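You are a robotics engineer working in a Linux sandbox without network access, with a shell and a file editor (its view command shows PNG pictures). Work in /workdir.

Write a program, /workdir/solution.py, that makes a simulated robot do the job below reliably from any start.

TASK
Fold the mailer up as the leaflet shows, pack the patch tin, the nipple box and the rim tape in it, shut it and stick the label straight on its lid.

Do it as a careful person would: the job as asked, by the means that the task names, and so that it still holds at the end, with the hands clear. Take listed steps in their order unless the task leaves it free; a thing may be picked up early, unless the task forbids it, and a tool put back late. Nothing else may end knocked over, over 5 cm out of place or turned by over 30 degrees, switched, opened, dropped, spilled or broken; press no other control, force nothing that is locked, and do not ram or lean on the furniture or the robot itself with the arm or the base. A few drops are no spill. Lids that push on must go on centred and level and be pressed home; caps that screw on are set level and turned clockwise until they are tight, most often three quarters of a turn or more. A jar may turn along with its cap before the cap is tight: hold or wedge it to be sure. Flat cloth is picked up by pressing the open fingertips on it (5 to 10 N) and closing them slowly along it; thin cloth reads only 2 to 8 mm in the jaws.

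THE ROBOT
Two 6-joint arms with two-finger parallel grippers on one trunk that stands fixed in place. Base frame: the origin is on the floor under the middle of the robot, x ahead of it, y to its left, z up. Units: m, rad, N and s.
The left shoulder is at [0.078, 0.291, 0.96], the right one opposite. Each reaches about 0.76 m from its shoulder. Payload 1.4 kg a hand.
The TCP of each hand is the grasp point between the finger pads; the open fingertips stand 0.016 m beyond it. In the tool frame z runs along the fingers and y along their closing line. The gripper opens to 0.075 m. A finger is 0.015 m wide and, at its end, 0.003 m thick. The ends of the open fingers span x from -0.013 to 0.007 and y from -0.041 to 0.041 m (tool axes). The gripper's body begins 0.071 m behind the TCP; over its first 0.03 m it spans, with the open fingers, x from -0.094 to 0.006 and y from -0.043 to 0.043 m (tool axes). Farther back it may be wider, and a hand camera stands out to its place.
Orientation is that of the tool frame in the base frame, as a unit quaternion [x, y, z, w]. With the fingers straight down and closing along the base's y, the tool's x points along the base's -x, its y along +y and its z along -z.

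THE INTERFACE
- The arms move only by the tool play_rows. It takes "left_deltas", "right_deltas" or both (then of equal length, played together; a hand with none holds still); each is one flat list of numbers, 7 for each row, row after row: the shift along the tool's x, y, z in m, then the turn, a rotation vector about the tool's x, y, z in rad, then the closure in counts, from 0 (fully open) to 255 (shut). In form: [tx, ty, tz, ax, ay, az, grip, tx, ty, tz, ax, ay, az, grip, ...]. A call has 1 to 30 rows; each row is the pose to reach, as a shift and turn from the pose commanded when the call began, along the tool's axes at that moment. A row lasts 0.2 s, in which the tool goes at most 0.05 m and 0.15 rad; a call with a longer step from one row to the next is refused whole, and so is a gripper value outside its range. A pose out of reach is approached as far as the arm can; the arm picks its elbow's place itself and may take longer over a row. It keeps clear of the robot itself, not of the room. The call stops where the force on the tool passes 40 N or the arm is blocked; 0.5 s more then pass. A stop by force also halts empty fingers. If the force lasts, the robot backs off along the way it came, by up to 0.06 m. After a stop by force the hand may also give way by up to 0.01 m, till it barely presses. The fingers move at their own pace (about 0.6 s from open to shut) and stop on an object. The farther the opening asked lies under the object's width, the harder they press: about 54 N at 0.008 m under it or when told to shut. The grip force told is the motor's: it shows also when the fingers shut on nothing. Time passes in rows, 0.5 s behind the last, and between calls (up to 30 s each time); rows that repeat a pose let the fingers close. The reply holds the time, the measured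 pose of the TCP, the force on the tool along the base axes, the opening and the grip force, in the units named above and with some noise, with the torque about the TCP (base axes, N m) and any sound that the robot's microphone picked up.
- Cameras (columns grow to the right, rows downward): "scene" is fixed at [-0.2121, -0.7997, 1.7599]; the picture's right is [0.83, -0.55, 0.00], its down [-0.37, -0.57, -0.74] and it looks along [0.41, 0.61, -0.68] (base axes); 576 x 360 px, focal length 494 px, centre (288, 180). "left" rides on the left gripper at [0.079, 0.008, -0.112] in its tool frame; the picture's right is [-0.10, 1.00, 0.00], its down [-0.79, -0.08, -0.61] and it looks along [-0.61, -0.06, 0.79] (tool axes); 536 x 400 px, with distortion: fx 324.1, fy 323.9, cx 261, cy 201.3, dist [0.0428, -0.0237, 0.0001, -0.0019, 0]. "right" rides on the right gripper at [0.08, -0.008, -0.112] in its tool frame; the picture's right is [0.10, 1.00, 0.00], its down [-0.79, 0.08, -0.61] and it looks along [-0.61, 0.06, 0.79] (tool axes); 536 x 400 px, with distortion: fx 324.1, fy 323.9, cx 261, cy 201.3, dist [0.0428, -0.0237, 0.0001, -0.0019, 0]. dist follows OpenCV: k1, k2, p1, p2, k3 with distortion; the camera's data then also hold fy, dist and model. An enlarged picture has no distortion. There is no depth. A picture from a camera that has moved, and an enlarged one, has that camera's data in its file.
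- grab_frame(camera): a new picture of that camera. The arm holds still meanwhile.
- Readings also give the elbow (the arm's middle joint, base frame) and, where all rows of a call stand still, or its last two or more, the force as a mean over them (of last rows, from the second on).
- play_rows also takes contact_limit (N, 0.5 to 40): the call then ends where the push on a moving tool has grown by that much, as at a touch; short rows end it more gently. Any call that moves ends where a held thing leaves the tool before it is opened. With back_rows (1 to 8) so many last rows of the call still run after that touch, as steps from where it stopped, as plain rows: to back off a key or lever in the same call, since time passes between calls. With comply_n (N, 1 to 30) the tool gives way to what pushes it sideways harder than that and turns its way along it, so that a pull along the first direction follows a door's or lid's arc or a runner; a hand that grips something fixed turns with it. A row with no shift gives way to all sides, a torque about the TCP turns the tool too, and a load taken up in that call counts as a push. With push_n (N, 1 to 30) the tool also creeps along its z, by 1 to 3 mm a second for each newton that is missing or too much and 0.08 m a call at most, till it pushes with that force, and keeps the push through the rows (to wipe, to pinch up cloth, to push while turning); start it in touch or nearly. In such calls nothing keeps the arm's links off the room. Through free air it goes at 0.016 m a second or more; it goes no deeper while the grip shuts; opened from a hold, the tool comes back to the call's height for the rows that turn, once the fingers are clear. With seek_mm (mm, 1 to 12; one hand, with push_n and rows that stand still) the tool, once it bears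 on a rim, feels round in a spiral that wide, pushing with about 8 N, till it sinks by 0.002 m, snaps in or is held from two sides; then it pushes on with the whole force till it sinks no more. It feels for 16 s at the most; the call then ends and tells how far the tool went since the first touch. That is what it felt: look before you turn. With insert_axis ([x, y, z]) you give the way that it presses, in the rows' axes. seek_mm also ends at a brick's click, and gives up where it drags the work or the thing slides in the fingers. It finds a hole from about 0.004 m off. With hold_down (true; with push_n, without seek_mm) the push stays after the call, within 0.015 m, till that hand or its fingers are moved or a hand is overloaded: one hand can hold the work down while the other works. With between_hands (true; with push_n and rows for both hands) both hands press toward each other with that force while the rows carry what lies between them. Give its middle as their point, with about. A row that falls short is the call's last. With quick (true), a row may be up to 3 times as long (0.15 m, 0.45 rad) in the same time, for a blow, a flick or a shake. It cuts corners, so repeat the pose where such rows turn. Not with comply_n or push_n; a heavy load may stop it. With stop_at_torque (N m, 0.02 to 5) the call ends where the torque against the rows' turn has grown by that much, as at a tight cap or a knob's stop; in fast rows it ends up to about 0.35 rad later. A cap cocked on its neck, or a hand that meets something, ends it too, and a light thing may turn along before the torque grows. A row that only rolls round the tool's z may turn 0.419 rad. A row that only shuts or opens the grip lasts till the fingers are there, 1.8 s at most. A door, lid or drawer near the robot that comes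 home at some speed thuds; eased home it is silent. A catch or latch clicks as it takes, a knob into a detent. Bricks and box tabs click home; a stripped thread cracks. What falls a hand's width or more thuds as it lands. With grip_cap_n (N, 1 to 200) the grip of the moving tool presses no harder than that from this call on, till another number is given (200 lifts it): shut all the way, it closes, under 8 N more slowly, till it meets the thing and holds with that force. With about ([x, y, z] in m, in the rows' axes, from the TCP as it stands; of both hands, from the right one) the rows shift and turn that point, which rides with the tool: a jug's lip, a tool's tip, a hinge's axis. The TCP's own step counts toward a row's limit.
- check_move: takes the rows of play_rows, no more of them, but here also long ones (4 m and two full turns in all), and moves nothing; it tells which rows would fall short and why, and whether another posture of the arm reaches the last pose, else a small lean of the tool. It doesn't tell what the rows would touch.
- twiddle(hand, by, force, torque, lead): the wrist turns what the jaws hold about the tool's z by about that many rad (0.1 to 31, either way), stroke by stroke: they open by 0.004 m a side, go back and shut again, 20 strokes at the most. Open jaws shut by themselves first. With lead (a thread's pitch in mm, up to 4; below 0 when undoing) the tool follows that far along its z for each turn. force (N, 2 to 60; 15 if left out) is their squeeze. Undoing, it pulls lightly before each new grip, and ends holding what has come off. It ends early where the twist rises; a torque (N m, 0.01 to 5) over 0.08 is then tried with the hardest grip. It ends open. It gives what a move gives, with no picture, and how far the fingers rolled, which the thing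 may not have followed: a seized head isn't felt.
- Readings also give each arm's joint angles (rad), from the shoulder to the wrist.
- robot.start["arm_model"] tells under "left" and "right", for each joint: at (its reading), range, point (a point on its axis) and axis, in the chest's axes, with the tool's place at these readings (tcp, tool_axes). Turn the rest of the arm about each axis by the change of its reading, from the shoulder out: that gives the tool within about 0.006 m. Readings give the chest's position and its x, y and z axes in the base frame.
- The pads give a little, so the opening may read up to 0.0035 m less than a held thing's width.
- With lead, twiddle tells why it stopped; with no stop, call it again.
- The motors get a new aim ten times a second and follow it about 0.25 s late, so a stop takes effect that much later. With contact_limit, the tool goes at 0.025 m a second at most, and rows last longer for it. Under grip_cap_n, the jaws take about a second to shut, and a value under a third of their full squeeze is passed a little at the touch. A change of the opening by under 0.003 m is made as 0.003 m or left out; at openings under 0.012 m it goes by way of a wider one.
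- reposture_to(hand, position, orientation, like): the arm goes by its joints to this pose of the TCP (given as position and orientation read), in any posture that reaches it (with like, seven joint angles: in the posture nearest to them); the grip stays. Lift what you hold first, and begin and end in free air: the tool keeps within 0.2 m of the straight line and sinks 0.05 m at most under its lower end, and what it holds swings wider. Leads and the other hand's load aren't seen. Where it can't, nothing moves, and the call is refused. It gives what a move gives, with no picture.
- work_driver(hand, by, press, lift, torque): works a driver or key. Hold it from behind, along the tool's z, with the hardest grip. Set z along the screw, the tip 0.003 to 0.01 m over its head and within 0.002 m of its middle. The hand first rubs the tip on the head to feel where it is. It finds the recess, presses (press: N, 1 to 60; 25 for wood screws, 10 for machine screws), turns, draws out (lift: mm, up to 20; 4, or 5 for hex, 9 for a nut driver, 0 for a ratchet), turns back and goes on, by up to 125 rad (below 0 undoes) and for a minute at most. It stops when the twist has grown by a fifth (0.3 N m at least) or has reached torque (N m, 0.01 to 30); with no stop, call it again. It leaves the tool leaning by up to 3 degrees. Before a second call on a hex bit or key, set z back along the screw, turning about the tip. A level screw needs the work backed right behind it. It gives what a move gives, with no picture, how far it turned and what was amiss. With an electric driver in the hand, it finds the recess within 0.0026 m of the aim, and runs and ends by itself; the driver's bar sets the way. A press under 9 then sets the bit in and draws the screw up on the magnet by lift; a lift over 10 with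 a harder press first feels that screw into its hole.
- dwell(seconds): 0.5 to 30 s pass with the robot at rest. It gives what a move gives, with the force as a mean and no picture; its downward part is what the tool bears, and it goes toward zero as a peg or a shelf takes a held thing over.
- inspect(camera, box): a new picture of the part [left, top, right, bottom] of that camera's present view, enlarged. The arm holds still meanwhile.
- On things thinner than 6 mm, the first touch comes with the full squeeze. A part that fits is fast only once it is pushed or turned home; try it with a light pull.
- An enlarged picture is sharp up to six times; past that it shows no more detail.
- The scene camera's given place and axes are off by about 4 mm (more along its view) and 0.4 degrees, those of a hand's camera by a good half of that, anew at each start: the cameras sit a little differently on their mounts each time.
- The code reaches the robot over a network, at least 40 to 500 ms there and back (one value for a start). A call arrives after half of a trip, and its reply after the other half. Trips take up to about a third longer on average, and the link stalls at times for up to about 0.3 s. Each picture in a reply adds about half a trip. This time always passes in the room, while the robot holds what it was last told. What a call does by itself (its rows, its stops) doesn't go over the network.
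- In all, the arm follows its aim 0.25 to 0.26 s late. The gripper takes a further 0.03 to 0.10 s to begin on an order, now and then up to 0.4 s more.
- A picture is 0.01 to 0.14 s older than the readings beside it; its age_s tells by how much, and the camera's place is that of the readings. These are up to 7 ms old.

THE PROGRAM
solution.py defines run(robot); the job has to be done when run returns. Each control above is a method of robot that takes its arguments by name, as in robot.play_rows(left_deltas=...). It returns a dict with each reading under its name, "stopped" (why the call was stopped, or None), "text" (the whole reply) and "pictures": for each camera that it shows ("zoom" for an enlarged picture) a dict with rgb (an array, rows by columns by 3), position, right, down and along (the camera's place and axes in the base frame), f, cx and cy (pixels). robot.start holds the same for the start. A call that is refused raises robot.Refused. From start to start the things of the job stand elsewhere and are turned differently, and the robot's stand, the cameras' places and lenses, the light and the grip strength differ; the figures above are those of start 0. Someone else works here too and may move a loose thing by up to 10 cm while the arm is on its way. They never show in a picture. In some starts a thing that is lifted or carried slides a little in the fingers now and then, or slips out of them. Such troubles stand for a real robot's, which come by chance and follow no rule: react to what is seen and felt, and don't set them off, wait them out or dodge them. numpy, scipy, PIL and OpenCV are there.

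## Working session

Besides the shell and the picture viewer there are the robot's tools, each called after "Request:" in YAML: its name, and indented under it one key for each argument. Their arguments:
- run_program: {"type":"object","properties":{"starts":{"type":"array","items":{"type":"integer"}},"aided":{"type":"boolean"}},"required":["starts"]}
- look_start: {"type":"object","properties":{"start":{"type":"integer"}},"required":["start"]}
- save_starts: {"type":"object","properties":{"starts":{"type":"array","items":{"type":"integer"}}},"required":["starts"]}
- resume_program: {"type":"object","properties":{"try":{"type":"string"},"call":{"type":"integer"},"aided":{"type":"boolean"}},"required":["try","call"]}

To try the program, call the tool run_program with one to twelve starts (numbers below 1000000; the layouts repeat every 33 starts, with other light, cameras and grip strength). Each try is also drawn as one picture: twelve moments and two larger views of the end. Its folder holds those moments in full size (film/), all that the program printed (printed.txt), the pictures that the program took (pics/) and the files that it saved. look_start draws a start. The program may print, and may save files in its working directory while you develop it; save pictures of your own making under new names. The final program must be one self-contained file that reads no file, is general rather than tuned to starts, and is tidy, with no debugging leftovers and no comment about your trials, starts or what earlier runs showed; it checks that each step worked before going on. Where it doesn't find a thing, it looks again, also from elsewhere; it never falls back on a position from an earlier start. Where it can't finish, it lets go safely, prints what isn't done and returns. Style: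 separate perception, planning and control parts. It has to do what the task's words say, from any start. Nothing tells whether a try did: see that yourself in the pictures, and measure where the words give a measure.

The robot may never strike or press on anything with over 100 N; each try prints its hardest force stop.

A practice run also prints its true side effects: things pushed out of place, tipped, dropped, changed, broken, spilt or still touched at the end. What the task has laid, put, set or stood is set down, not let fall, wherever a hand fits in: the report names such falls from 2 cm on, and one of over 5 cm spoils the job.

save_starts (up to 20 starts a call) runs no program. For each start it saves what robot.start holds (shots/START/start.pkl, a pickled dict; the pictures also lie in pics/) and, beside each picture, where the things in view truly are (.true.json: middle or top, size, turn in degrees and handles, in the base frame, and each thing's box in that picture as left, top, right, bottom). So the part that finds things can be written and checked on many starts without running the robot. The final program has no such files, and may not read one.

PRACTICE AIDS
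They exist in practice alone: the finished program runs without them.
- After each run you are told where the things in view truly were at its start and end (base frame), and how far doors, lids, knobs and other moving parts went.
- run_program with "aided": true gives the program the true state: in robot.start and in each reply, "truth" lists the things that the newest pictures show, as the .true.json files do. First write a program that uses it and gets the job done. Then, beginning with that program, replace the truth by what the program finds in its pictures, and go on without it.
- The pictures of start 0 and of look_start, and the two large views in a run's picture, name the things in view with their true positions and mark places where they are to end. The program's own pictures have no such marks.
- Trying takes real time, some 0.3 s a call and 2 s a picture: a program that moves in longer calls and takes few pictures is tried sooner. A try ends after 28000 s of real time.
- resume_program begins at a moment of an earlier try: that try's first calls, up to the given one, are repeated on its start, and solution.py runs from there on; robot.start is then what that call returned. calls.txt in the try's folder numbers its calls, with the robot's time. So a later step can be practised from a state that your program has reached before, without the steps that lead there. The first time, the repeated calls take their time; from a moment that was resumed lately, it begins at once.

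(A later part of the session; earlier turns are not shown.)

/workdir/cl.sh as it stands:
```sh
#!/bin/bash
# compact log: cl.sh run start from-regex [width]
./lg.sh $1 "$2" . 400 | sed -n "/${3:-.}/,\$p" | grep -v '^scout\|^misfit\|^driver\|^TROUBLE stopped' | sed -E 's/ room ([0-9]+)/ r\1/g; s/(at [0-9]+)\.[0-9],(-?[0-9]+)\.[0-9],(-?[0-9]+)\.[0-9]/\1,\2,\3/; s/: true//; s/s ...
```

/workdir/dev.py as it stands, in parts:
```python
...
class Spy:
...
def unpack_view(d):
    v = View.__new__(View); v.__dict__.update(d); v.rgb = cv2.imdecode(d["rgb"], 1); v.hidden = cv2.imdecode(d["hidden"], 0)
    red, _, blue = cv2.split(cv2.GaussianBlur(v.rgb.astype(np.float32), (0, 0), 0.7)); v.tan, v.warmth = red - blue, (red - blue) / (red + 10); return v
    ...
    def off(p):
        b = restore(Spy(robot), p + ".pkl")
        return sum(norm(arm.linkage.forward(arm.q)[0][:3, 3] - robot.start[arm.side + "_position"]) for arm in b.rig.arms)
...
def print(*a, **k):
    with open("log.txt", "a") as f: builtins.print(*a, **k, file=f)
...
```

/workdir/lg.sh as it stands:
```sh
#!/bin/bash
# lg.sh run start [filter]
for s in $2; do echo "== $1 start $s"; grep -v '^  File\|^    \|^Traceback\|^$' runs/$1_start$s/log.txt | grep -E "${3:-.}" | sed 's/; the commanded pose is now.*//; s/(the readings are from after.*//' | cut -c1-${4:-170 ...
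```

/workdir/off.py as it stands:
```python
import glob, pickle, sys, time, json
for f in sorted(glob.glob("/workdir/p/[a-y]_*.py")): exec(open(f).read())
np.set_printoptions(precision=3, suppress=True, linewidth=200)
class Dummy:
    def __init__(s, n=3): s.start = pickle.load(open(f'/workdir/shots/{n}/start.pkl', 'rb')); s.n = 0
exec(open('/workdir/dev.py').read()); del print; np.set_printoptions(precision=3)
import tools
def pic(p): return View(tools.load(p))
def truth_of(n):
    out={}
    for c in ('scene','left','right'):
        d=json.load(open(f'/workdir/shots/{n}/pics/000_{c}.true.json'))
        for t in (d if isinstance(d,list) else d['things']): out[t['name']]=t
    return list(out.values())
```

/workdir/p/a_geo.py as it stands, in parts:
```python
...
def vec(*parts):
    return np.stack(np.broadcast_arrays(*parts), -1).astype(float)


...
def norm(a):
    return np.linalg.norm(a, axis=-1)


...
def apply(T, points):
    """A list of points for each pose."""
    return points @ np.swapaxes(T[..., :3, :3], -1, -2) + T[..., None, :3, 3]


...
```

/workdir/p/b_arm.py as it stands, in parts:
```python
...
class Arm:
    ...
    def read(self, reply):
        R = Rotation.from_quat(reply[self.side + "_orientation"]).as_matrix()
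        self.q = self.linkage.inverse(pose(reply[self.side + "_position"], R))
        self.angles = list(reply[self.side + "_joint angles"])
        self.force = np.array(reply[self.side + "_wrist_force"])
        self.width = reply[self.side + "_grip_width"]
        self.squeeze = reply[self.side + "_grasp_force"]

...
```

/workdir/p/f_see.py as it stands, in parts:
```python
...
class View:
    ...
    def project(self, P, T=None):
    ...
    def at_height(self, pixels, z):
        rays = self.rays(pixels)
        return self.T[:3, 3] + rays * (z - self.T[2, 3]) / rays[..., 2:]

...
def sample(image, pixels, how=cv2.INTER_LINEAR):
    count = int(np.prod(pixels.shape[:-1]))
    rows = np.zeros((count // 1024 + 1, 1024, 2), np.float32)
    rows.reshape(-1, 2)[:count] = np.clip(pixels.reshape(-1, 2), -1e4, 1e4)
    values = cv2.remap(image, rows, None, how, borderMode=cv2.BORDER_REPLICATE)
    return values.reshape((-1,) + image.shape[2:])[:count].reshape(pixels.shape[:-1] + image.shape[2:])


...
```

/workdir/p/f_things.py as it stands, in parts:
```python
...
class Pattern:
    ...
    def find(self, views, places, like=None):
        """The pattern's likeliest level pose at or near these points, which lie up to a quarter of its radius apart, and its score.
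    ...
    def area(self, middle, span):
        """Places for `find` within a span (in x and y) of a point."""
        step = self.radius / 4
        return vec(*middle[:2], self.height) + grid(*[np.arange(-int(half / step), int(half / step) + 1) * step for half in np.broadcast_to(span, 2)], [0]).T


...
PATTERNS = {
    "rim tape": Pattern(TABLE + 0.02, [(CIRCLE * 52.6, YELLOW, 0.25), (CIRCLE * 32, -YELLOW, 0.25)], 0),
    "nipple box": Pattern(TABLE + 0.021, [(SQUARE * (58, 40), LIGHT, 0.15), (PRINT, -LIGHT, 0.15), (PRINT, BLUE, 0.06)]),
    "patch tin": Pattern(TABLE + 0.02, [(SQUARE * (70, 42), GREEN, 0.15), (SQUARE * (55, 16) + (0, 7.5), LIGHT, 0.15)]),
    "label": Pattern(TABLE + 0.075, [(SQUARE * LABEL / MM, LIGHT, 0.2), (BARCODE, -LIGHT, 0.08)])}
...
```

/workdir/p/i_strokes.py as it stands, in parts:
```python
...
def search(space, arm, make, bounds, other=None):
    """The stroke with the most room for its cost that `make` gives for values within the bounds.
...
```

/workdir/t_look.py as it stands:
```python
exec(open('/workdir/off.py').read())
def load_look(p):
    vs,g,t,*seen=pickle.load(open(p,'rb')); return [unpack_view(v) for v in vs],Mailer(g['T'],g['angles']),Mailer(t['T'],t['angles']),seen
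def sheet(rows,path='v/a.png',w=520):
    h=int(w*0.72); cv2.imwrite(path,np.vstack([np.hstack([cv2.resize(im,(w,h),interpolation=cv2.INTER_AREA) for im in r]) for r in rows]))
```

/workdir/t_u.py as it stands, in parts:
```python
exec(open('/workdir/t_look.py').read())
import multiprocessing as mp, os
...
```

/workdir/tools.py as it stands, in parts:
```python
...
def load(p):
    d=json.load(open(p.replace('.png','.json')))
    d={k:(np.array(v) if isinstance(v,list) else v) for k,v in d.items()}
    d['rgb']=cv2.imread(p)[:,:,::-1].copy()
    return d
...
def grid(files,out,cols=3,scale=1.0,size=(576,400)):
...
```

```bash
cd /workdir && ./cl.sh 095 23 'crease_lid' 220 | head -50; for s in 48 55 26 27 29 31 35; do ./cl.sh 095 $s 'crease_lid' 200 | grep -B4 -A2 '^tuck' | grep -v '^locate\|^=='; done
```

```text
== crease_lid
lead right wR [0.301,-23,0.988] r23 | left front [0.035,41,0.384] r12 
[867] t=1440 s102: at 404,-26,11 lid=-3 flap=25 wR=47 0.64 
crimp right wR [0.007,-44,-0.257] r16 | left front [0.056,8,0.145] r16 
 [889] wait front=90 flap=20 beR=90 wR=157 tR=84 feL=90 oL=90 tL=93 iL=86 at 395,-18,12 
[901] t=1490 s104: at 404,-21,11 lid=-4 flap=24 wR=93 0.65 
lead left wL [0.562,34,-0.731] r18 | right front [-0.038,-40,-0.718] r11 
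[931] t=1532 s105: at 405,-22,11 lid=-4 flap=24 wR=92 wL=53 0.66 
crimp left wL [0.005,22,-0.915] r16 | right front [-0.064,-0.81,-0.322] r10 
 [953] wait front=90 lid=-3 flap=18 feR=90 beR=90 oR=90 tR=84 iR=96 wL=157 tL=93 at 398,-25,10 
[965] t=1576 s107: at 406,-26,10 flap=20 wR=92 wL=88 0.62 
lead left front [0.446,32,0.7] r17 at 415,-170,-4 
[1031] t=1784 s108: at 420,-168,-3 flap=16 wR=92 wL=87 0.59 
lead left flap [0.358,-44,-0.583] r17 | right front [-0.035,-47,-1] r8 
 [1046] wait front=89 back=86 lid=-9 flap=99 beR=90 oR=90 tR=84 iR=96 wL=89 tL=93 at 414,-168,-3 
[1059] t=1824 s110: at 420,-169,-3 flap=55 wR=91 wL=90 0.61 
== shut
locate label [490.4 227.3] -82 0.77
tuck right lid [-0.0,7,-0.347] r13 
 [1093] row 1 (right hand): F 51 N 
 [1093] STOP l tip [-258. -65.4 197.6] aim-at [ 0.1 0.3 -1.1] F [ 0. -0.4 0.1] w 75.0 sq 0
 [1093] STOP r tip [-13.7 -12.9 102.5] aim-at [ 50.3 -114. -23.8] F [0. 1.4 3.5] w 68.1 sq 1
 [1094] STOP front=89 back=91 lid=61 flap=75 wR=90 tR=84 iR=95 wL=89 tL=92 iL=88 at 431,-163,-5 
[1100] t=1878 s113: at 431,-167,-6 lid=35 flap=64 wR=94 wL=92 0.69 
tuck right lid [0.0,-7,0.236] r13 
 [1130] wait front=91 lid=87 flap=45 wR=89 tR=84 iR=95 wL=89 oL=90 tL=92 iL=88 at 444,-166,-7 
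[1135] t=1917 s115: at 452,-168,-7 lid=54 flap=52 wR=94 wL=95 0.65 
tuck right lid [-0.0,-7,0.469] r13 
 [1159] wait front=91 lid=87 flap=45 wR=89 tR=84 iR=95 wL=89 oL=90 tL=92 iL=88 at 470,-171,-9 
[1165] t=1952 s117: at 477,-173,-9 lid=54 flap=51 wR=95 wL=95 0.63 
tuck right lid [-0.0,-7,0.287] r13 
 [1191] wait front=91 lid=87 flap=45 wR=89 tR=84 iR=95 wL=89 oL=90 tL=92 iL=88 at 495,-176,-10 
[1197] t=1989 s119: at 502,-178,-10 lid=54 flap=52 wR=94 wL=94 0.67 
tuck right lid [-0.003,0.485,0.979] r12 
 [1222] wait front=91 lid=87 flap=42 wR=89 tR=84 iR=95 wL=89 oL=90 tL=92 iL=88 at 521,-181,-10 
[1228] t=2025 s121: at 528,-184,-11 lid=54 flap=51 wR=94 wL=95 0.68 
 run
<run_path>.Trouble: the lid does not stay shut (stopped in row 1 (right hand): F 51 N 
 [746] wait front=90 lid=-14 flap=48 feR=90 beR=90 oR=90 tR=91 iR=88 wL=155 tL=93 at 387,-108,-8 
[757] t=1511 s68: at 389,-108,-7 lid=-13 flap=45 wR=88 wL=89 0.68 
tuck right lid [-0.006,15,0.659] r14 
 [788] wait front=90 back=90 lid=-5 feR=90 tR=91 iR=88 feL=90 oL=90 tL=93 iL=86 at 387,-108,-7 
[794] t=1569 s71: at 390,-107,-8 lid=-14 flap=68 wR=87 wL=86 0.68 
tuck right lid [-0.001,8,0.302] r12 
 [818] wait front=90 lid=15 feR=90 oR=90 tR=91 iR=88 feL=90 oL=90 tL=93 iL=86 at 398,-108,-8 
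[828] t=1623 s73: at 425,-167,-20 flap=66 wR=86 wL=83 0.64 
tuck right lid [-0.002,9,0.308] r12 
 [850] wait front=89 lid=91 flap=88 feR=90 wR=89 tR=91 feL=90 wL=89 tL=93 iL=86 at 417,-165,-20 
[855] t=1665 s75: at 419,-166,-20 lid=90 flap=88 wR=86 wL=83 0.66 
 [1229] wait front=89 back=86 lid=-9 flap=100 wR=88 oR=90 tR=92 iR=87 wL=91 tL=91 at 393,-147,-1 
[1242] t=2361 s107: at 390,-148,-0 flap=60 wR=92 wL=91 0.66 
tuck right lid [0.001,7,-0.633] r13 
 [1280] wait front=89 lid=91 flap=88 wR=89 oR=90 tR=92 iR=87 feL=90 wL=91 tL=91 at 390,-148,-0 
[1285] t=2427 s110: at 388,-149,-1 lid=92 flap=84 wR=92 wL=91 0.70 
 [981] wait front=90 lid=-9 flap=99 feR=90 beR=90 oR=90 tR=83 iR=96 wL=89 tL=88 at 391,-62,-6 
[995] t=1842 s66: at 389,-70,-8 flap=55 wR=88 wL=90 0.69 
tuck right lid [-0.001,10,0.168] r12 
 [1032] wait front=89 lid=92 flap=88 feR=90 wR=90 tR=83 feL=90 wL=89 tL=88 iL=92 at 391,-63,-6 
[1038] t=1894 s69: at 391,-73,-8 lid=92 flap=90 wR=88 wL=90 0.61 
 [901] wait front=89 lid=-9 flap=100 feR=90 beR=90 oR=90 tR=93 iR=86 wL=90 tL=91 at 415,-126,-3 
[915] t=1949 s65: at 412,-129,-3 flap=55 wR=93 wL=88 0.64 
tuck right lid [0.0,11,-0.488] r13 
 [951] wait front=89 lid=91 flap=88 feR=90 wR=92 tR=93 iR=86 wL=90 tL=91 iL=89 at 406,-127,-3 
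[956] t=2017 s68: at 405,-131,-4 lid=91 flap=85 wR=93 wL=88 0.65 
 [812] wait front=90 lid=-9 flap=98 feR=90 beR=90 oR=90 tR=90 iR=90 wL=88 tL=90 at 383,-84,-7 
[825] t=1665 s68: at 387,-89,-7 flap=54 wR=94 wL=88 0.63 
tuck right lid [-0.006,13,0.457] r14 
 [855] wait front=89 lid=91 flap=88 feR=90 wR=92 tR=90 feL=90 wL=89 tL=90 iL=90 at 381,-82,-7 
[860] t=1720 s71: at 385,-89,-8 lid=91 flap=83 wR=95 wL=88 0.62 
 [910] wait front=90 back=86 lid=-10 flap=100 beR=90 wR=90 oR=90 tR=92 iR=88 wL=89 at 405,-87,0 
[923] t=1497 s100: at 401,-87,0 flap=57 wR=93 wL=90 0.66 
tuck right lid [-0.006,18,0.788] r14 
 [956] wait front=89 back=91 lid=91 flap=88 wR=90 tR=92 iR=88 feL=90 wL=89 tL=89 at 403,-87,0 
[962] t=1543 s103: at 400,-88,-0 lid=92 flap=84 wR=94 wL=90 0.63 
 [813] wait front=90 lid=-10 flap=100 feR=90 beR=90 oR=90 tR=83 iR=96 wL=90 tL=88 at 387,-147,-0 
[826] t=1421 s63: at 387,-148,-0 flap=59 wR=91 wL=91 0.63 
tuck right lid [0.0,7,-0.793] r13 
 [864] wait front=89 lid=91 flap=88 feR=90 wR=89 tR=83 iR=96 feL=90 wL=90 tL=88 at 384,-146,-0 
[869] t=1478 s66: at 385,-148,-1 lid=92 flap=84 wR=92 wL=91 0.65 
```

```bash
cd /workdir && cat sv.py; python3 - <<'EOF'
import tools
tools.grid(['runs/095_start23/'+n for n in ('s110_look.png','s112_STOP.png','s113_look.png','s114_wait.png')]+['runs/095_start48/'+n for n in ('s68_look.png','s70_wait.png','s72_wait.png','s73_look.png')],'v/a.png',4,size=(440,280))
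EOF
grep -n -A12 '^ *108[0-9]\b' runs/095_start23/calls.txt | head -30 | cut -c1-200; ls runs/095_start23/ | grep -v '^s[0-9]'
```

```text
import sys,glob,os
from tools import *
run=sorted(glob.glob('runs/*'),key=lambda p:int(os.path.basename(p).split('_')[0]))[-1] if len(sys.argv)<2 or sys.argv[1]=='-' else sys.argv[1]
pats=sys.argv[2].split(',') if len(sys.argv)>2 else ['s*.png']
fs=[f for p in pats for f in sorted(glob.glob(run+'/'+p))]
fs=[f for f in fs if '/000_' not in f]
cols=int(sys.argv[3]) if len(sys.argv)>3 else 3
w=int(sys.argv[4]) if len(sys.argv)>4 else 480
grid(fs,'v/a.png',cols=cols,size=(w,int(w*0.66))); print(run,len(fs))
1080:1080 1855.6 s play_rows
1081:1081 1857.4 s play_rows
1082:1082 1858.2 s play_rows
1083:1083 1859.2 s play_rows
1084:1084 1860.0 s play_rows
1085:1085 1861.5 s play_rows
1086:1086 1862.4 s play_rows
1087:1087 1863.2 s play_rows
1088:1088 1864.1 s play_rows
1089:1089 1865.1 s play_rows
1090-1090 1866.0 s play_rows
1091-1091 1866.8 s play_rows
1092-1092 1867.6 s play_rows
1093-1093 1868.6 s play_rows
1094-1094 1868.8 s inspect
1095-1095 1871.0 s play_rows
1096-1096 1876.8 s play_rows
1097-1097 1877.7 s reposture_to
1098-1098 1877.8 s inspect
1099-1099 1878.0 s grab_frame
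1100-1100 1878.2 s grab_frame
1101-1101 1885.8 s play_rows
calls.txt
film
film.png
log.txt
pics
printed.txt
scout.views
solution.py
trace.txt
```

View /workdir/v/a.png

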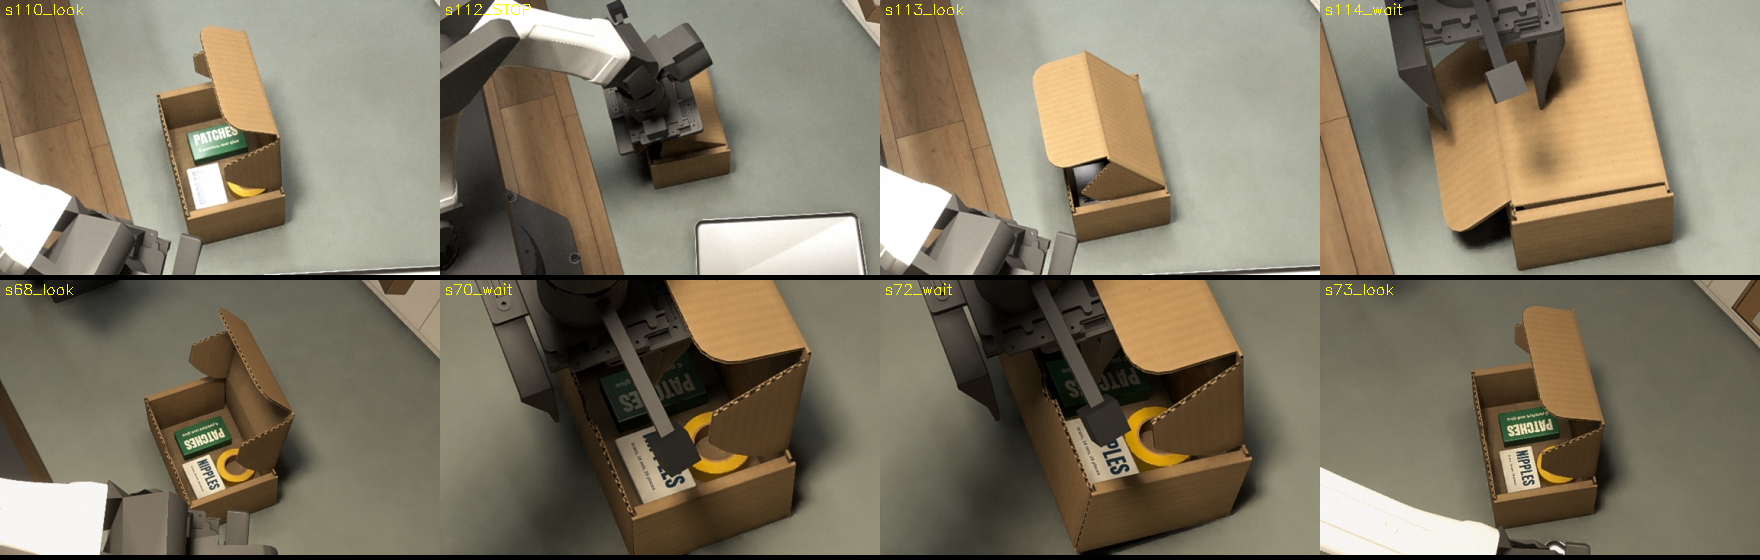

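```bash
cd /workdir && f() { awk -v a=$2 -v b=$3 '$1>=a && $1<=b' runs/095_start$1/trace.txt | sed -E 's/ (o|t|i|fe|be)[LR]=[0-9]+//g'; }; f 23 1072 1096; echo; f 27 928 951; echo; f 48 765 788
```

```text
1072 [0.412, -0.167, 0.731] -93.0 0 flap=94 lid=30 wR=90 wL=89 front=90 back=91
1073 [0.412, -0.167, 0.731] -93.0 0 flap=96 lid=29 wR=90 wL=89 front=90 back=91
1074 [0.412, -0.167, 0.731] -93.0 0 flap=98 lid=29 wR=90 wL=89 back=91 front=90
1075 [0.412, -0.167, 0.731] -93.0 0 flap=99 lid=29 wR=90 wL=89 back=91 front=90
1076 [0.419, -0.167, 0.731] -93.0 0 flap=108 lid=36 wR=90 wL=89 front=90 back=91
1077 [0.426, -0.167, 0.731] -93.0 0 flap=110 lid=52 wR=90 wL=89 front=90 back=91
1078 [0.426, -0.167, 0.731] -93.0 0 flap=109 lid=52 wR=90 wL=89 front=90 back=91
1079 [0.426, -0.167, 0.731] -93.0 0 flap=107 lid=51 wR=90 wL=89 front=90 back=91
1080 [0.426, -0.167, 0.731] -93.0 0 flap=105 lid=51 wR=90 wL=89 front=90 back=91
1081 [0.431, -0.162, 0.731] -93.0 0 flap=109 lid=54 front=91 wR=90 wL=89
1082 [0.431, -0.162, 0.731] -93.0 0 flap=108 lid=55 front=91 wR=90 wL=89
1083 [0.431, -0.162, 0.731] -93.0 0 flap=108 lid=55 front=91 wR=90 wL=89
1084 [0.431, -0.162, 0.731] -93.0 0 flap=108 lid=56 front=91 wR=90 wL=89
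1085 [0.432, -0.162, 0.731] -93.0 0 flap=102 lid=59 front=90 wR=90 wL=89 back=86
1086 [0.432, -0.162, 0.731] -93.0 0 flap=102 lid=57 front=87 wR=90 wL=89 back=89
1087 [0.432, -0.162, 0.731] -93.0 0 flap=102 lid=56 front=86 wR=90 wL=89
1088 [0.432, -0.162, 0.731] -93.0 0 flap=102 lid=55 front=85 wR=90 wL=89
1089 [0.431, -0.162, 0.731] -93.0 0 flap=97 lid=60 front=84 wR=90 wL=89
1090 [0.431, -0.162, 0.731] -93.0 0 flap=97 lid=59 front=84 wR=90 wL=89
1091 [0.431, -0.162, 0.731] -93.0 0 flap=100 lid=56 front=84 wR=90 wL=89
1092 [0.431, -0.162, 0.731] -93.0 0 flap=101 lid=55 front=84 wR=90 wL=89
1093 [0.435, -0.161, 0.731] -96.0 0 flap=81 lid=58 front=89 wL=89 wR=90
1095 [0.423, -0.166, 0.731] -96.0 0 flap=63 lid=35 wR=90 wL=89 front=89
1096 [0.423, -0.166, 0.731] -96.0 0 wL=89 wR=90 flap=63

928 [0.413, -0.126, 0.731] -93.0 0 flap=98 lid=27 wR=92 wL=90 front=90 back=91
929 [0.413, -0.126, 0.731] -93.0 0 flap=99 lid=26 wR=92 wL=90 back=91 front=90
930 [0.413, -0.126, 0.731] -93.0 0 flap=102 lid=26 wR=92 wL=90 back=91 front=90
931 [0.413, -0.126, 0.731] -93.0 0 flap=118 lid=30 wR=92 wL=90 back=91 front=90
932 [0.413, -0.126, 0.731] -93.0 0 flap=120 lid=30 wR=92 wL=90 back=91 front=90
933 [0.413, -0.126, 0.731] -93.0 0 flap=123 lid=47 wR=92 wL=90 front=90 back=91
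934 [0.413, -0.126, 0.731] -93.0 0 flap=123 lid=46 wR=92 wL=90 front=90 back=91
935 [0.413, -0.126, 0.731] -93.0 0 flap=122 lid=45 wR=92 wL=90 front=90 back=91
936 [0.413, -0.126, 0.731] -93.0 0 flap=121 lid=45 wR=92 wL=90 front=90 back=91
937 [0.413, -0.126, 0.731] -93.0 0 flap=121 lid=60 front=90 wR=92 wL=90 back=91
938 [0.413, -0.126, 0.731] -93.0 0 flap=121 lid=61 front=90 wR=92 wL=90 back=91
939 [0.414, -0.126, 0.731] -93.0 0 flap=107 lid=62 front=90 wR=92 wL=90 back=91
940 [0.414, -0.126, 0.731] -93.0 0 flap=107 lid=63 front=90 wR=92 wL=90 back=91
941 [0.414, -0.126, 0.731] -93.0 0 flap=107 lid=64 front=90 wR=92 wL=90 back=91
942 [0.413, -0.127, 0.731] -93.0 0 flap=107 lid=64 front=90 wR=92 wL=90 back=91
943 [0.406, -0.127, 0.731] -94.0 0 flap=104 lid=70 front=90 wR=92 wL=90
944 [0.406, -0.127, 0.731] -94.0 0 flap=104 lid=70 front=90 wR=92 wL=90
945 [0.406, -0.127, 0.731] -94.0 0 flap=104 lid=70 front=90 wR=92 wL=90
946 [0.406, -0.127, 0.731] -94.0 0 flap=104 lid=70 front=90 wR=92 wL=90 back=91
947 [0.406, -0.127, 0.731] -94.0 0 lid=76 flap=101 front=90 wR=92 wL=90
948 [0.406, -0.127, 0.731] -94.0 0 lid=87 flap=93 front=89 wR=92 wL=90
949 [0.406, -0.127, 0.731] -94.0 0 lid=91 flap=88 front=89 wR=92 wL=90
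950 [0.406, -0.127, 0.731] -94.0 0 lid=91 flap=88 front=89 wR=92 wL=90

765 [0.386, -0.108, 0.731] -98.0 0 flap=48 lid=-12 wL=90 wR=84 back=90
766 [0.386, -0.108, 0.731] -98.0 0 flap=68 lid=-9 wL=90 wR=84 back=90
767 [0.386, -0.108, 0.731] -98.0 0 flap=70 lid=-8 wL=90 wR=84 back=90 front=90
768 [0.386, -0.108, 0.731] -98.0 0 flap=74 lid=-8 wL=90 wR=84 back=90 front=90
769 [0.386, -0.108, 0.731] -98.0 0 flap=126 lid=-5 wL=90 wR=84 back=90 front=90
770 [0.386, -0.108, 0.731] -98.0 0 flap=129 lid=-5 wL=90 wR=84 back=90 front=90
771 [0.386, -0.108, 0.731] -98.0 0 flap=128 lid=-6 wL=90 wR=84 back=90 front=90
772 [0.386, -0.108, 0.731] -98.0 0 flap=127 lid=-7 wL=90 wR=84 back=90 front=90
773 [0.386, -0.108, 0.731] -98.0 0 flap=140 lid=-9 wL=90 wR=84 back=90 front=90
774 [0.386, -0.108, 0.731] -98.0 0 flap=142 lid=-10 wL=90 wR=84 back=90 front=90
775 [0.386, -0.108, 0.731] -98.0 0 flap=142 lid=-11 wL=90 wR=84 back=90 front=90
776 [0.386, -0.108, 0.731] -98.0 0 flap=146 lid=-11 wL=90 wR=84 back=90 front=90
777 [0.386, -0.108, 0.732] -98.0 1 flap=125 lid=-12 wL=90 front=90 wR=84 back=90
778 [0.386, -0.108, 0.733] -98.0 2 flap=114 lid=-13 front=90 wL=90 wR=84 back=90
779 [0.386, -0.108, 0.731] -98.0 0 front=90 lid=-13 wL=90 back=90 wR=84
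780 [0.386, -0.108, 0.731] -98.0 0 front=90 lid=-13 wL=90 wR=84 back=90 flap=85
781 [0.386, -0.108, 0.731] -98.0 0 front=90 lid=-13 wL=90 wR=84 flap=85
782 [0.386, -0.108, 0.731] -98.0 0 front=90 lid=-13 wL=90
783 [0.386, -0.108, 0.731] -98.0 0 front=90 back=90 lid=-12
784 [0.386, -0.108, 0.731] -98.0 0 front=90 back=90 lid=-11
785 [0.386, -0.108, 0.731] -98.0 0 front=90 back=90 lid=-10
786 [0.386, -0.108, 0.733] -98.0 2 front=90 back=90 lid=-5
787 [0.386, -0.108, 0.733] -98.0 2 front=90 back=90 lid=-5
```

```bash
cd /workdir && grep -h '^scout' runs/095_start30/log.txt | cut -c1-260; ./cl.sh 095 30 '== pack' 170 | head -70
```

```text
scout rim tape [(array([ 558.9, -271.9]), 0.52)]
scout nipple box [(array([ 624.6, -241.4]), 1.62), (array([ 624.7, -241.2]), 1.58)]
scout patch tin [(array([ 673.7, -185.4]), 0.65), (array([ 680. , -195.5]), 1.59)]
scout label [(array([458. , 470.2]), 0.7), (array([457.5, 474.5]), 1.8), (array([ 632.9, -120.7]), 0.5)]
== pack
locate rim tape [ 563.8 -282. ] 0 0.67
transfer right None [291,0.0,41,1,-9] r11 
 [527] in feL=90 beL=90 oL=90 tL=89 iL=91 at 375,9,9 
still rim tape [(array([5.6,1.5]),0.67),(array([-4.9, 9.3]),0.8)]
 [536] picked r tip [311.9 136.1 9.9] aim-at [-0.2 1.5 1.5] F [-0.5 0.7 0.1] w 51.4 sq 12
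 [545] set r tip [25.1 26.5 14.1] aim-at [-0.9 2.5 1.5] F [-0.2 0. 1.3] w 51.4 sq 12
 [546] set front=89 back=90 feR=90 beR=90 oR=90 tR=87 iR=92 beL=90 iL=91 at 375,9,9 
[552] t=1048 s40: at 384,7,8 0.64 
locate rim tape [412.8 -14.6] 0 0.55
locate nipple box [ 703.5 -217.4] 40 0.47
locate nipple box [ 701.9 -221.3] 40 0.49
locate nipple box [ 624.7 -217.1] 130 0.46
locate nipple box [ 701.5 -188.8] 132 0.50
transfer right None [194,-0.005,53,12,7] r5 
 [636] in feL=90 beL=90 oL=90 tL=89 iL=91 at 375,9,9 
still nipple box [(array([-14.5, 4.2]),0.32),(array([-16.5, 2.4]),0.37)]
 [645] picked r tip [243.3 285.2 20.2] aim-at [-1. -1.9 -0. ] F [-1. -7.3 2.1] w 0.0 sq 34
TROUBLE the nipple box is not in the jaws
[652] t=1198 s47: at 384,7,8 0.61 
locate nipple box [ 681.1 -172. ] 133 0.59
transfer right None [308,-0.006,44,8,-4] r5 
 [727] in feL=90 beL=90 oL=90 tL=89 iL=91 at 375,9,9 
still nipple box [(array([-21. , -6.8]),0.35),(array([-14.3, -1.1]),0.32)]
 [738] picked r tip [226.4 273.6 21.9] aim-at [ 0.7 -16.1 -15.2] F [1.2 5. 4.9] w 0.0 sq 10
TROUBLE the nipple box is not in the jaws
[745] t=1336 s50: at 384,7,8 0.63 
locate nipple box [ 667.9 -160.1] 136 0.50
transfer right None [252,0.002,36,-12,-2] r4 
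 [821] in feL=90 beL=90 oL=90 tL=89 iL=91 at 375,9,9 
still nipple box [(array([-0.4, 1.8]),0.43),(array([-15.8, -3.2]),0.28)]
TROUBLE the fingers do not get round the nipple box
[832] t=1462 s53: at 383,7,8 0.61 
locate nipple box [ 667.4 -156.8] 141 0.51
transfer right None [315,0.008,36,-12,-1] r5 
 [907] in feL=90 beL=90 oL=90 tL=89 iL=91 at 375,9,9 
still nipple box [(array([-0.9, 1.9]),0.46),(array([-13.8, -6. ]),0.29)]
TROUBLE the fingers do not get round the nipple box
[919] t=1588 s56: at 384,7,8 0.64 
locate nipple box [ 667.2 -160.8] 139 0.52
transfer right None [215,0.002,35,-12,-4] r4 
 [994] in feL=90 beL=90 oL=90 tL=89 iL=91 at 375,9,9 
still nipple box [(array([-15. , -0.5]),0.52),(array([-20.1, -5.2]),0.32)]
 [999] row 7 (right hand): the force on the tool changed by as much as was asked; the commanded pose now lies on the row's line,as far along as the tool got
TROUBLE the fingers do not get round the nipple box
[1006] t=1713 s59: at 384,7,8 0.62 
locate nipple box [ 674.6 -153.1] 134 0.43
locate nipple box [ 674.5 -153.3] 134 0.47
locate nipple box [ 632.9 -178.2] -43 0.43
locate nipple box [ 616.5 -232.2] -53 0.65
locate nipple box [192.6 261.3] 90 0.23
locate nipple box [192.6 261.7] 91 0.23
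locate nipple box [290.2 200.2] 89 0.33
locate nipple box [286.6 281.9] 89 0.29
locate nipple box [303.8 4.6] -90 0.26
locate nipple box [413.7 -5.3] -121 0.27
locate nipple box [417.2 -19.1] -37 0.26
locate nipple box [403.5 -14.9] -158 0.24
locate nipple box [ 269.8 -348.3] 41 0.27
locate nipple box [ 292.4 -433.7] 90 0.23
locate nipple box [ 277.1 -357.4] 90 0.41
locate nipple box [ 269.6 -297.9] 43 0.37
locate nipple box [ 143.8 -219.2] 89 0.30
locate nipple box [ 197.5 -155.4] 47 0.27
locate nipple box [ 151. -197.6] 92 0.43
locate nipple box [ 147.4 -116.4] 94 0.22
locate nipple box [302. 82.1] -93 0.28
locate nipple box [198.6 152.3] 139 0.26
locate nipple box [264.7 103.2] 137 0.29
locate nipple box [146.9 185.8] 86 0.30
```

```bash
cd /workdir && python3 sv.py runs/095_start30 's4[1-8]_*.png,film/*00*.png' 3 536; ls runs/095_start30/film | head -3; python3 - <<'EOF'
exec(open('/workdir/off.py').read())
for n in range(33):
    d={t['name']:t for t in truth_of(n)}
    print(n,[(np.round(np.array(d[k]['centre'][:2])*1e3).astype(int).tolist()) for k in ('rim tape','nipple box','patch tin','label','mailer') if k in d])
EOF
```

```text
runs/095_start30 9
00_0s.png
01_57s.png
02_102s.png
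0 [[458, -272], [474, -200], [483, -129], [353, 492], [380, 170]]
1 [[377, -323], [399, -252], [415, -182], [426, 468], [398, 161]]
2 [[567, -293], [619, -347], [672, -395], [496, 321], [410, -25]]
3 [[616, -198], [583, -265], [557, -332], [422, 416], [408, 12]]
4 [[300, -253], [356, -303], [413, -346], [264, 411], [334, 95]]
5 [[411, -341], [338, -349], [267, -363], [356, 347], [364, -10]]
6 [[412, -339], [378, -405], [351, -472], [450, 326], [436, -2]]
7 [[638, -203], [566, -220], [497, -241], [454, 435], [441, 87]]
8 [[586, -365], [540, -307], [491, -254], [488, 430], [453, 50]]
9 [[539, -335], [506, -401], [480, -469], [350, 358], [399, -19]]
10 [[271, -285], [254, -357], [244, -429], [299, 397], [320, 44]]
11 [[527, -234], [532, -308], [542, -379], [319, 328], [316, -30]]
12 [[480, -238], [497, -310], [519, -379], [338, 422], [303, 88]]
13 [[572, -384], [499, -380], [426, -381], [468, 361], [440, -63]]
14 [[543, -346], [469, -336], [397, -331], [338, 331], [334, -88]]
15 [[354, -340], [379, -410], [408, -476], [332, 328], [409, -49]]
16 [[532, -188], [503, -256], [480, -324], [399, 486], [408, 157]]
17 [[494, -489], [483, -416], [466, -346], [306, 325], [378, -43]]
18 [[547, -248], [474, -259], [404, -275], [355, 74]]
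19 [[488, -333], [562, -331], [633, -324], [381, 423], [368, 13]]
20 [[464, -467], [528, -430], [587, -389], [462, 282], [395, -106]]
21 [[454, -268], [513, -313], [573, -352], [405, 458], [386, 99]]
22 [[508, -402], [557, -458], [609, -508], [405, 267], [444, -44]]
23 [[576, -425], [506, -402], [436, -384], [480, 232], [489, -52]]
24 [[416, -195], [375, -257], [340, -320], [318, 492], [406, 150]]
25 [[512, -249], [442, -271], [375, -299], [380, 431], [357, 96]]
26 [[512, -317], [449, -278], [384, -246], [263, 422], [371, 40]]
27 [[405, -359], [478, -343], [547, -323], [369, 350], [362, 9]]
28 [[273, -212], [344, -234], [415, -249], [389, 501], [341, 143]]
29 [[401, -255], [475, -260], [547, -259], [359, 428], [430, 64]]
30 [[555, -279], [615, -236], [670, -190], [443, 477], [419, 153]]
31 [[456, -214], [402, -265], [353, -318], [332, 449], [331, 108]]
32 [[644, -436], [570, -436], [498, -442], [431, 327], [486, -57]]
```

View /workdir/v/a.png

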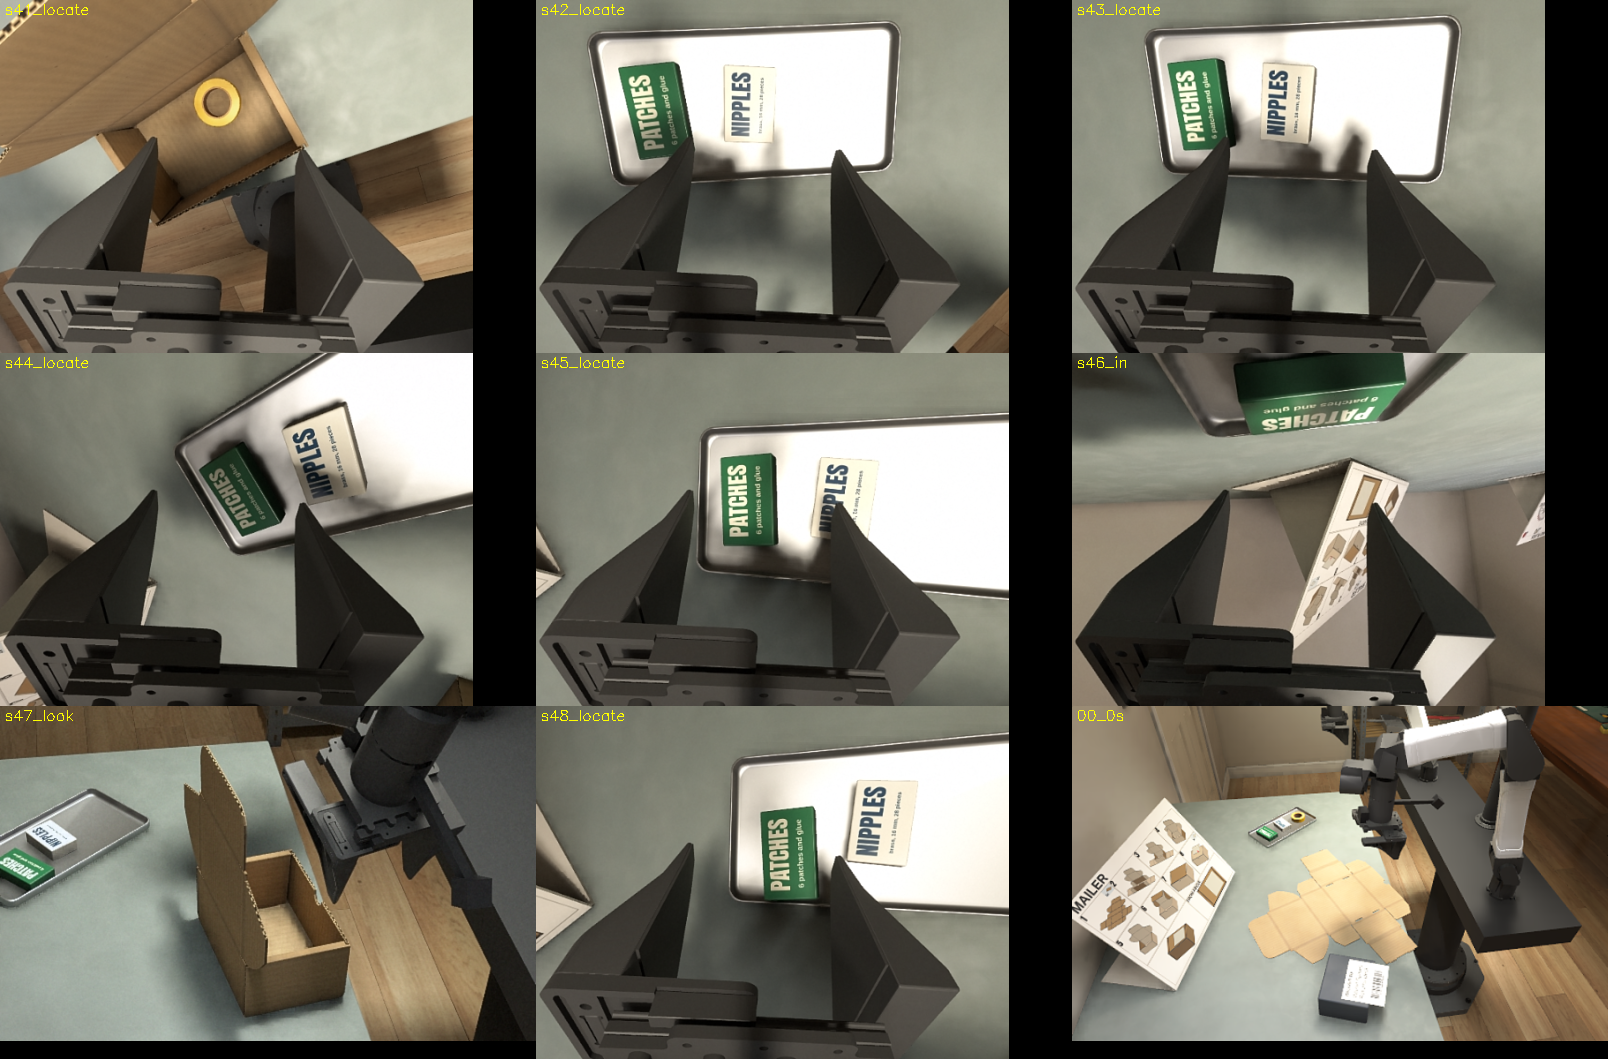

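```bash
cd /workdir && cat > t_v.py <<'EOF'
exec(open('/workdir/t_look.py').read())
import multiprocessing as mp, os
cv2.setNumThreads(1)
jobs=[]
for d in sorted(glob.glob('runs/0[89][0-9]_start*')):
    if not os.path.exists(d+'/log.txt'): continue
    L=re.findall(r'^locate ([a-z ]+) \[ *(\S+) +(\S+?) *\] (\S+) (\S+)',open(d+'/log.txt').read(),re.M)
    fs=sorted(glob.glob(d+'/s*_locate.view'),key=lambda p:int(re.search(r'/s(\d+)_',p)[1]))
    if len(L)==len(fs): jobs+=[(f,l[0],float(l[1])/1e3,float(l[2])/1e3,float(l[4])) for f,l in zip(fs,L)]
jobs=[j for j in jobs if j[1]==sys.argv[1]]
def one(j):
    f,name,x,y,s0=j; v=unpack_view(pickle.load(open(f,'rb'))); P=PATTERNS[name]
    spot=v.at_height(np.array([261.,120.]),P.height); A=P.area(spot,0.16)
    T,s=P.find([v],A); T2,s2=P.find([v],A[norm(A-T[:3,3])>0.035])
    out=[]
    for X,sc in ((T,s),(T2,s2)):
        g=np.linspace(-1.3,1.3,70)*P.radius; im=sample(v.rgb,v.project(apply(X,vec(*np.meshgrid(g,-g),0))))[:,:,::-1].copy()
        cv2.putText(im,'%.2f'%sc,(0,10),0,0.38,(0,0,255),1); out.append((sc,im,f))
    return out
with mp.Pool(2) as pool: R=[x for r in pool.map(one,jobs,4) for x in r]
R.sort(key=lambda r:-r[0]); print(len(jobs),np.round([r[0] for r in R][::12],2))
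R=[r for r in R if r[0]<float(sys.argv[2])][:100]; ims=[r[1] for r in R]+[np.zeros((70,70,3),np.uint8)]*(-len(R)%20)
cv2.imwrite('v/%s.png'%sys.argv[1][0],np.vstack([np.hstack(ims[i:i+20]) for i in range(0,len(ims),20)]))
pickle.dump([r[2] for r in R],open('v/%s.pkl'%sys.argv[1][0],'wb'))
EOF
export OMP_NUM_THREADS=1 OPENBLAS_NUM_THREADS=1; time (python3 t_v.py 'nipple box' 0.7; python3 t_v.py 'rim tape' 0.72; python3 t_v.py 'patch tin' 0.7); python3 -c "
import cv2,numpy as np
cv2.imwrite('v/a.png',np.vstack([cv2.imread('v/%s.png'%c) for c in 'nrp']))"
```

```text
306 [0.88 0.78 0.67 0.62 0.56 0.54 0.51 0.5  0.49 0.47 0.45 0.43 0.42 0.41 0.4  0.4  0.39 0.38 0.37 0.36 0.36 0.35 0.34 0.34 0.33 0.33 0.32 0.32 0.31 0.31 0.3  0.3  0.29 0.29 0.28 0.28 0.27 0.27 0.26
 0.26 0.25 0.24 0.23 0.23 0.22 0.21 0.2  0.2  0.18 0.15 0.12]
60 [0.82 0.72 0.67 0.63 0.48 0.14 0.12 0.11 0.11 0.09]
65 [0.86 0.74 0.64 0.57 0.52 0.43 0.37 0.35 0.32 0.28 0.21]
real	2m17.714s
user	4m2.691s
sys	0m26.118s
```

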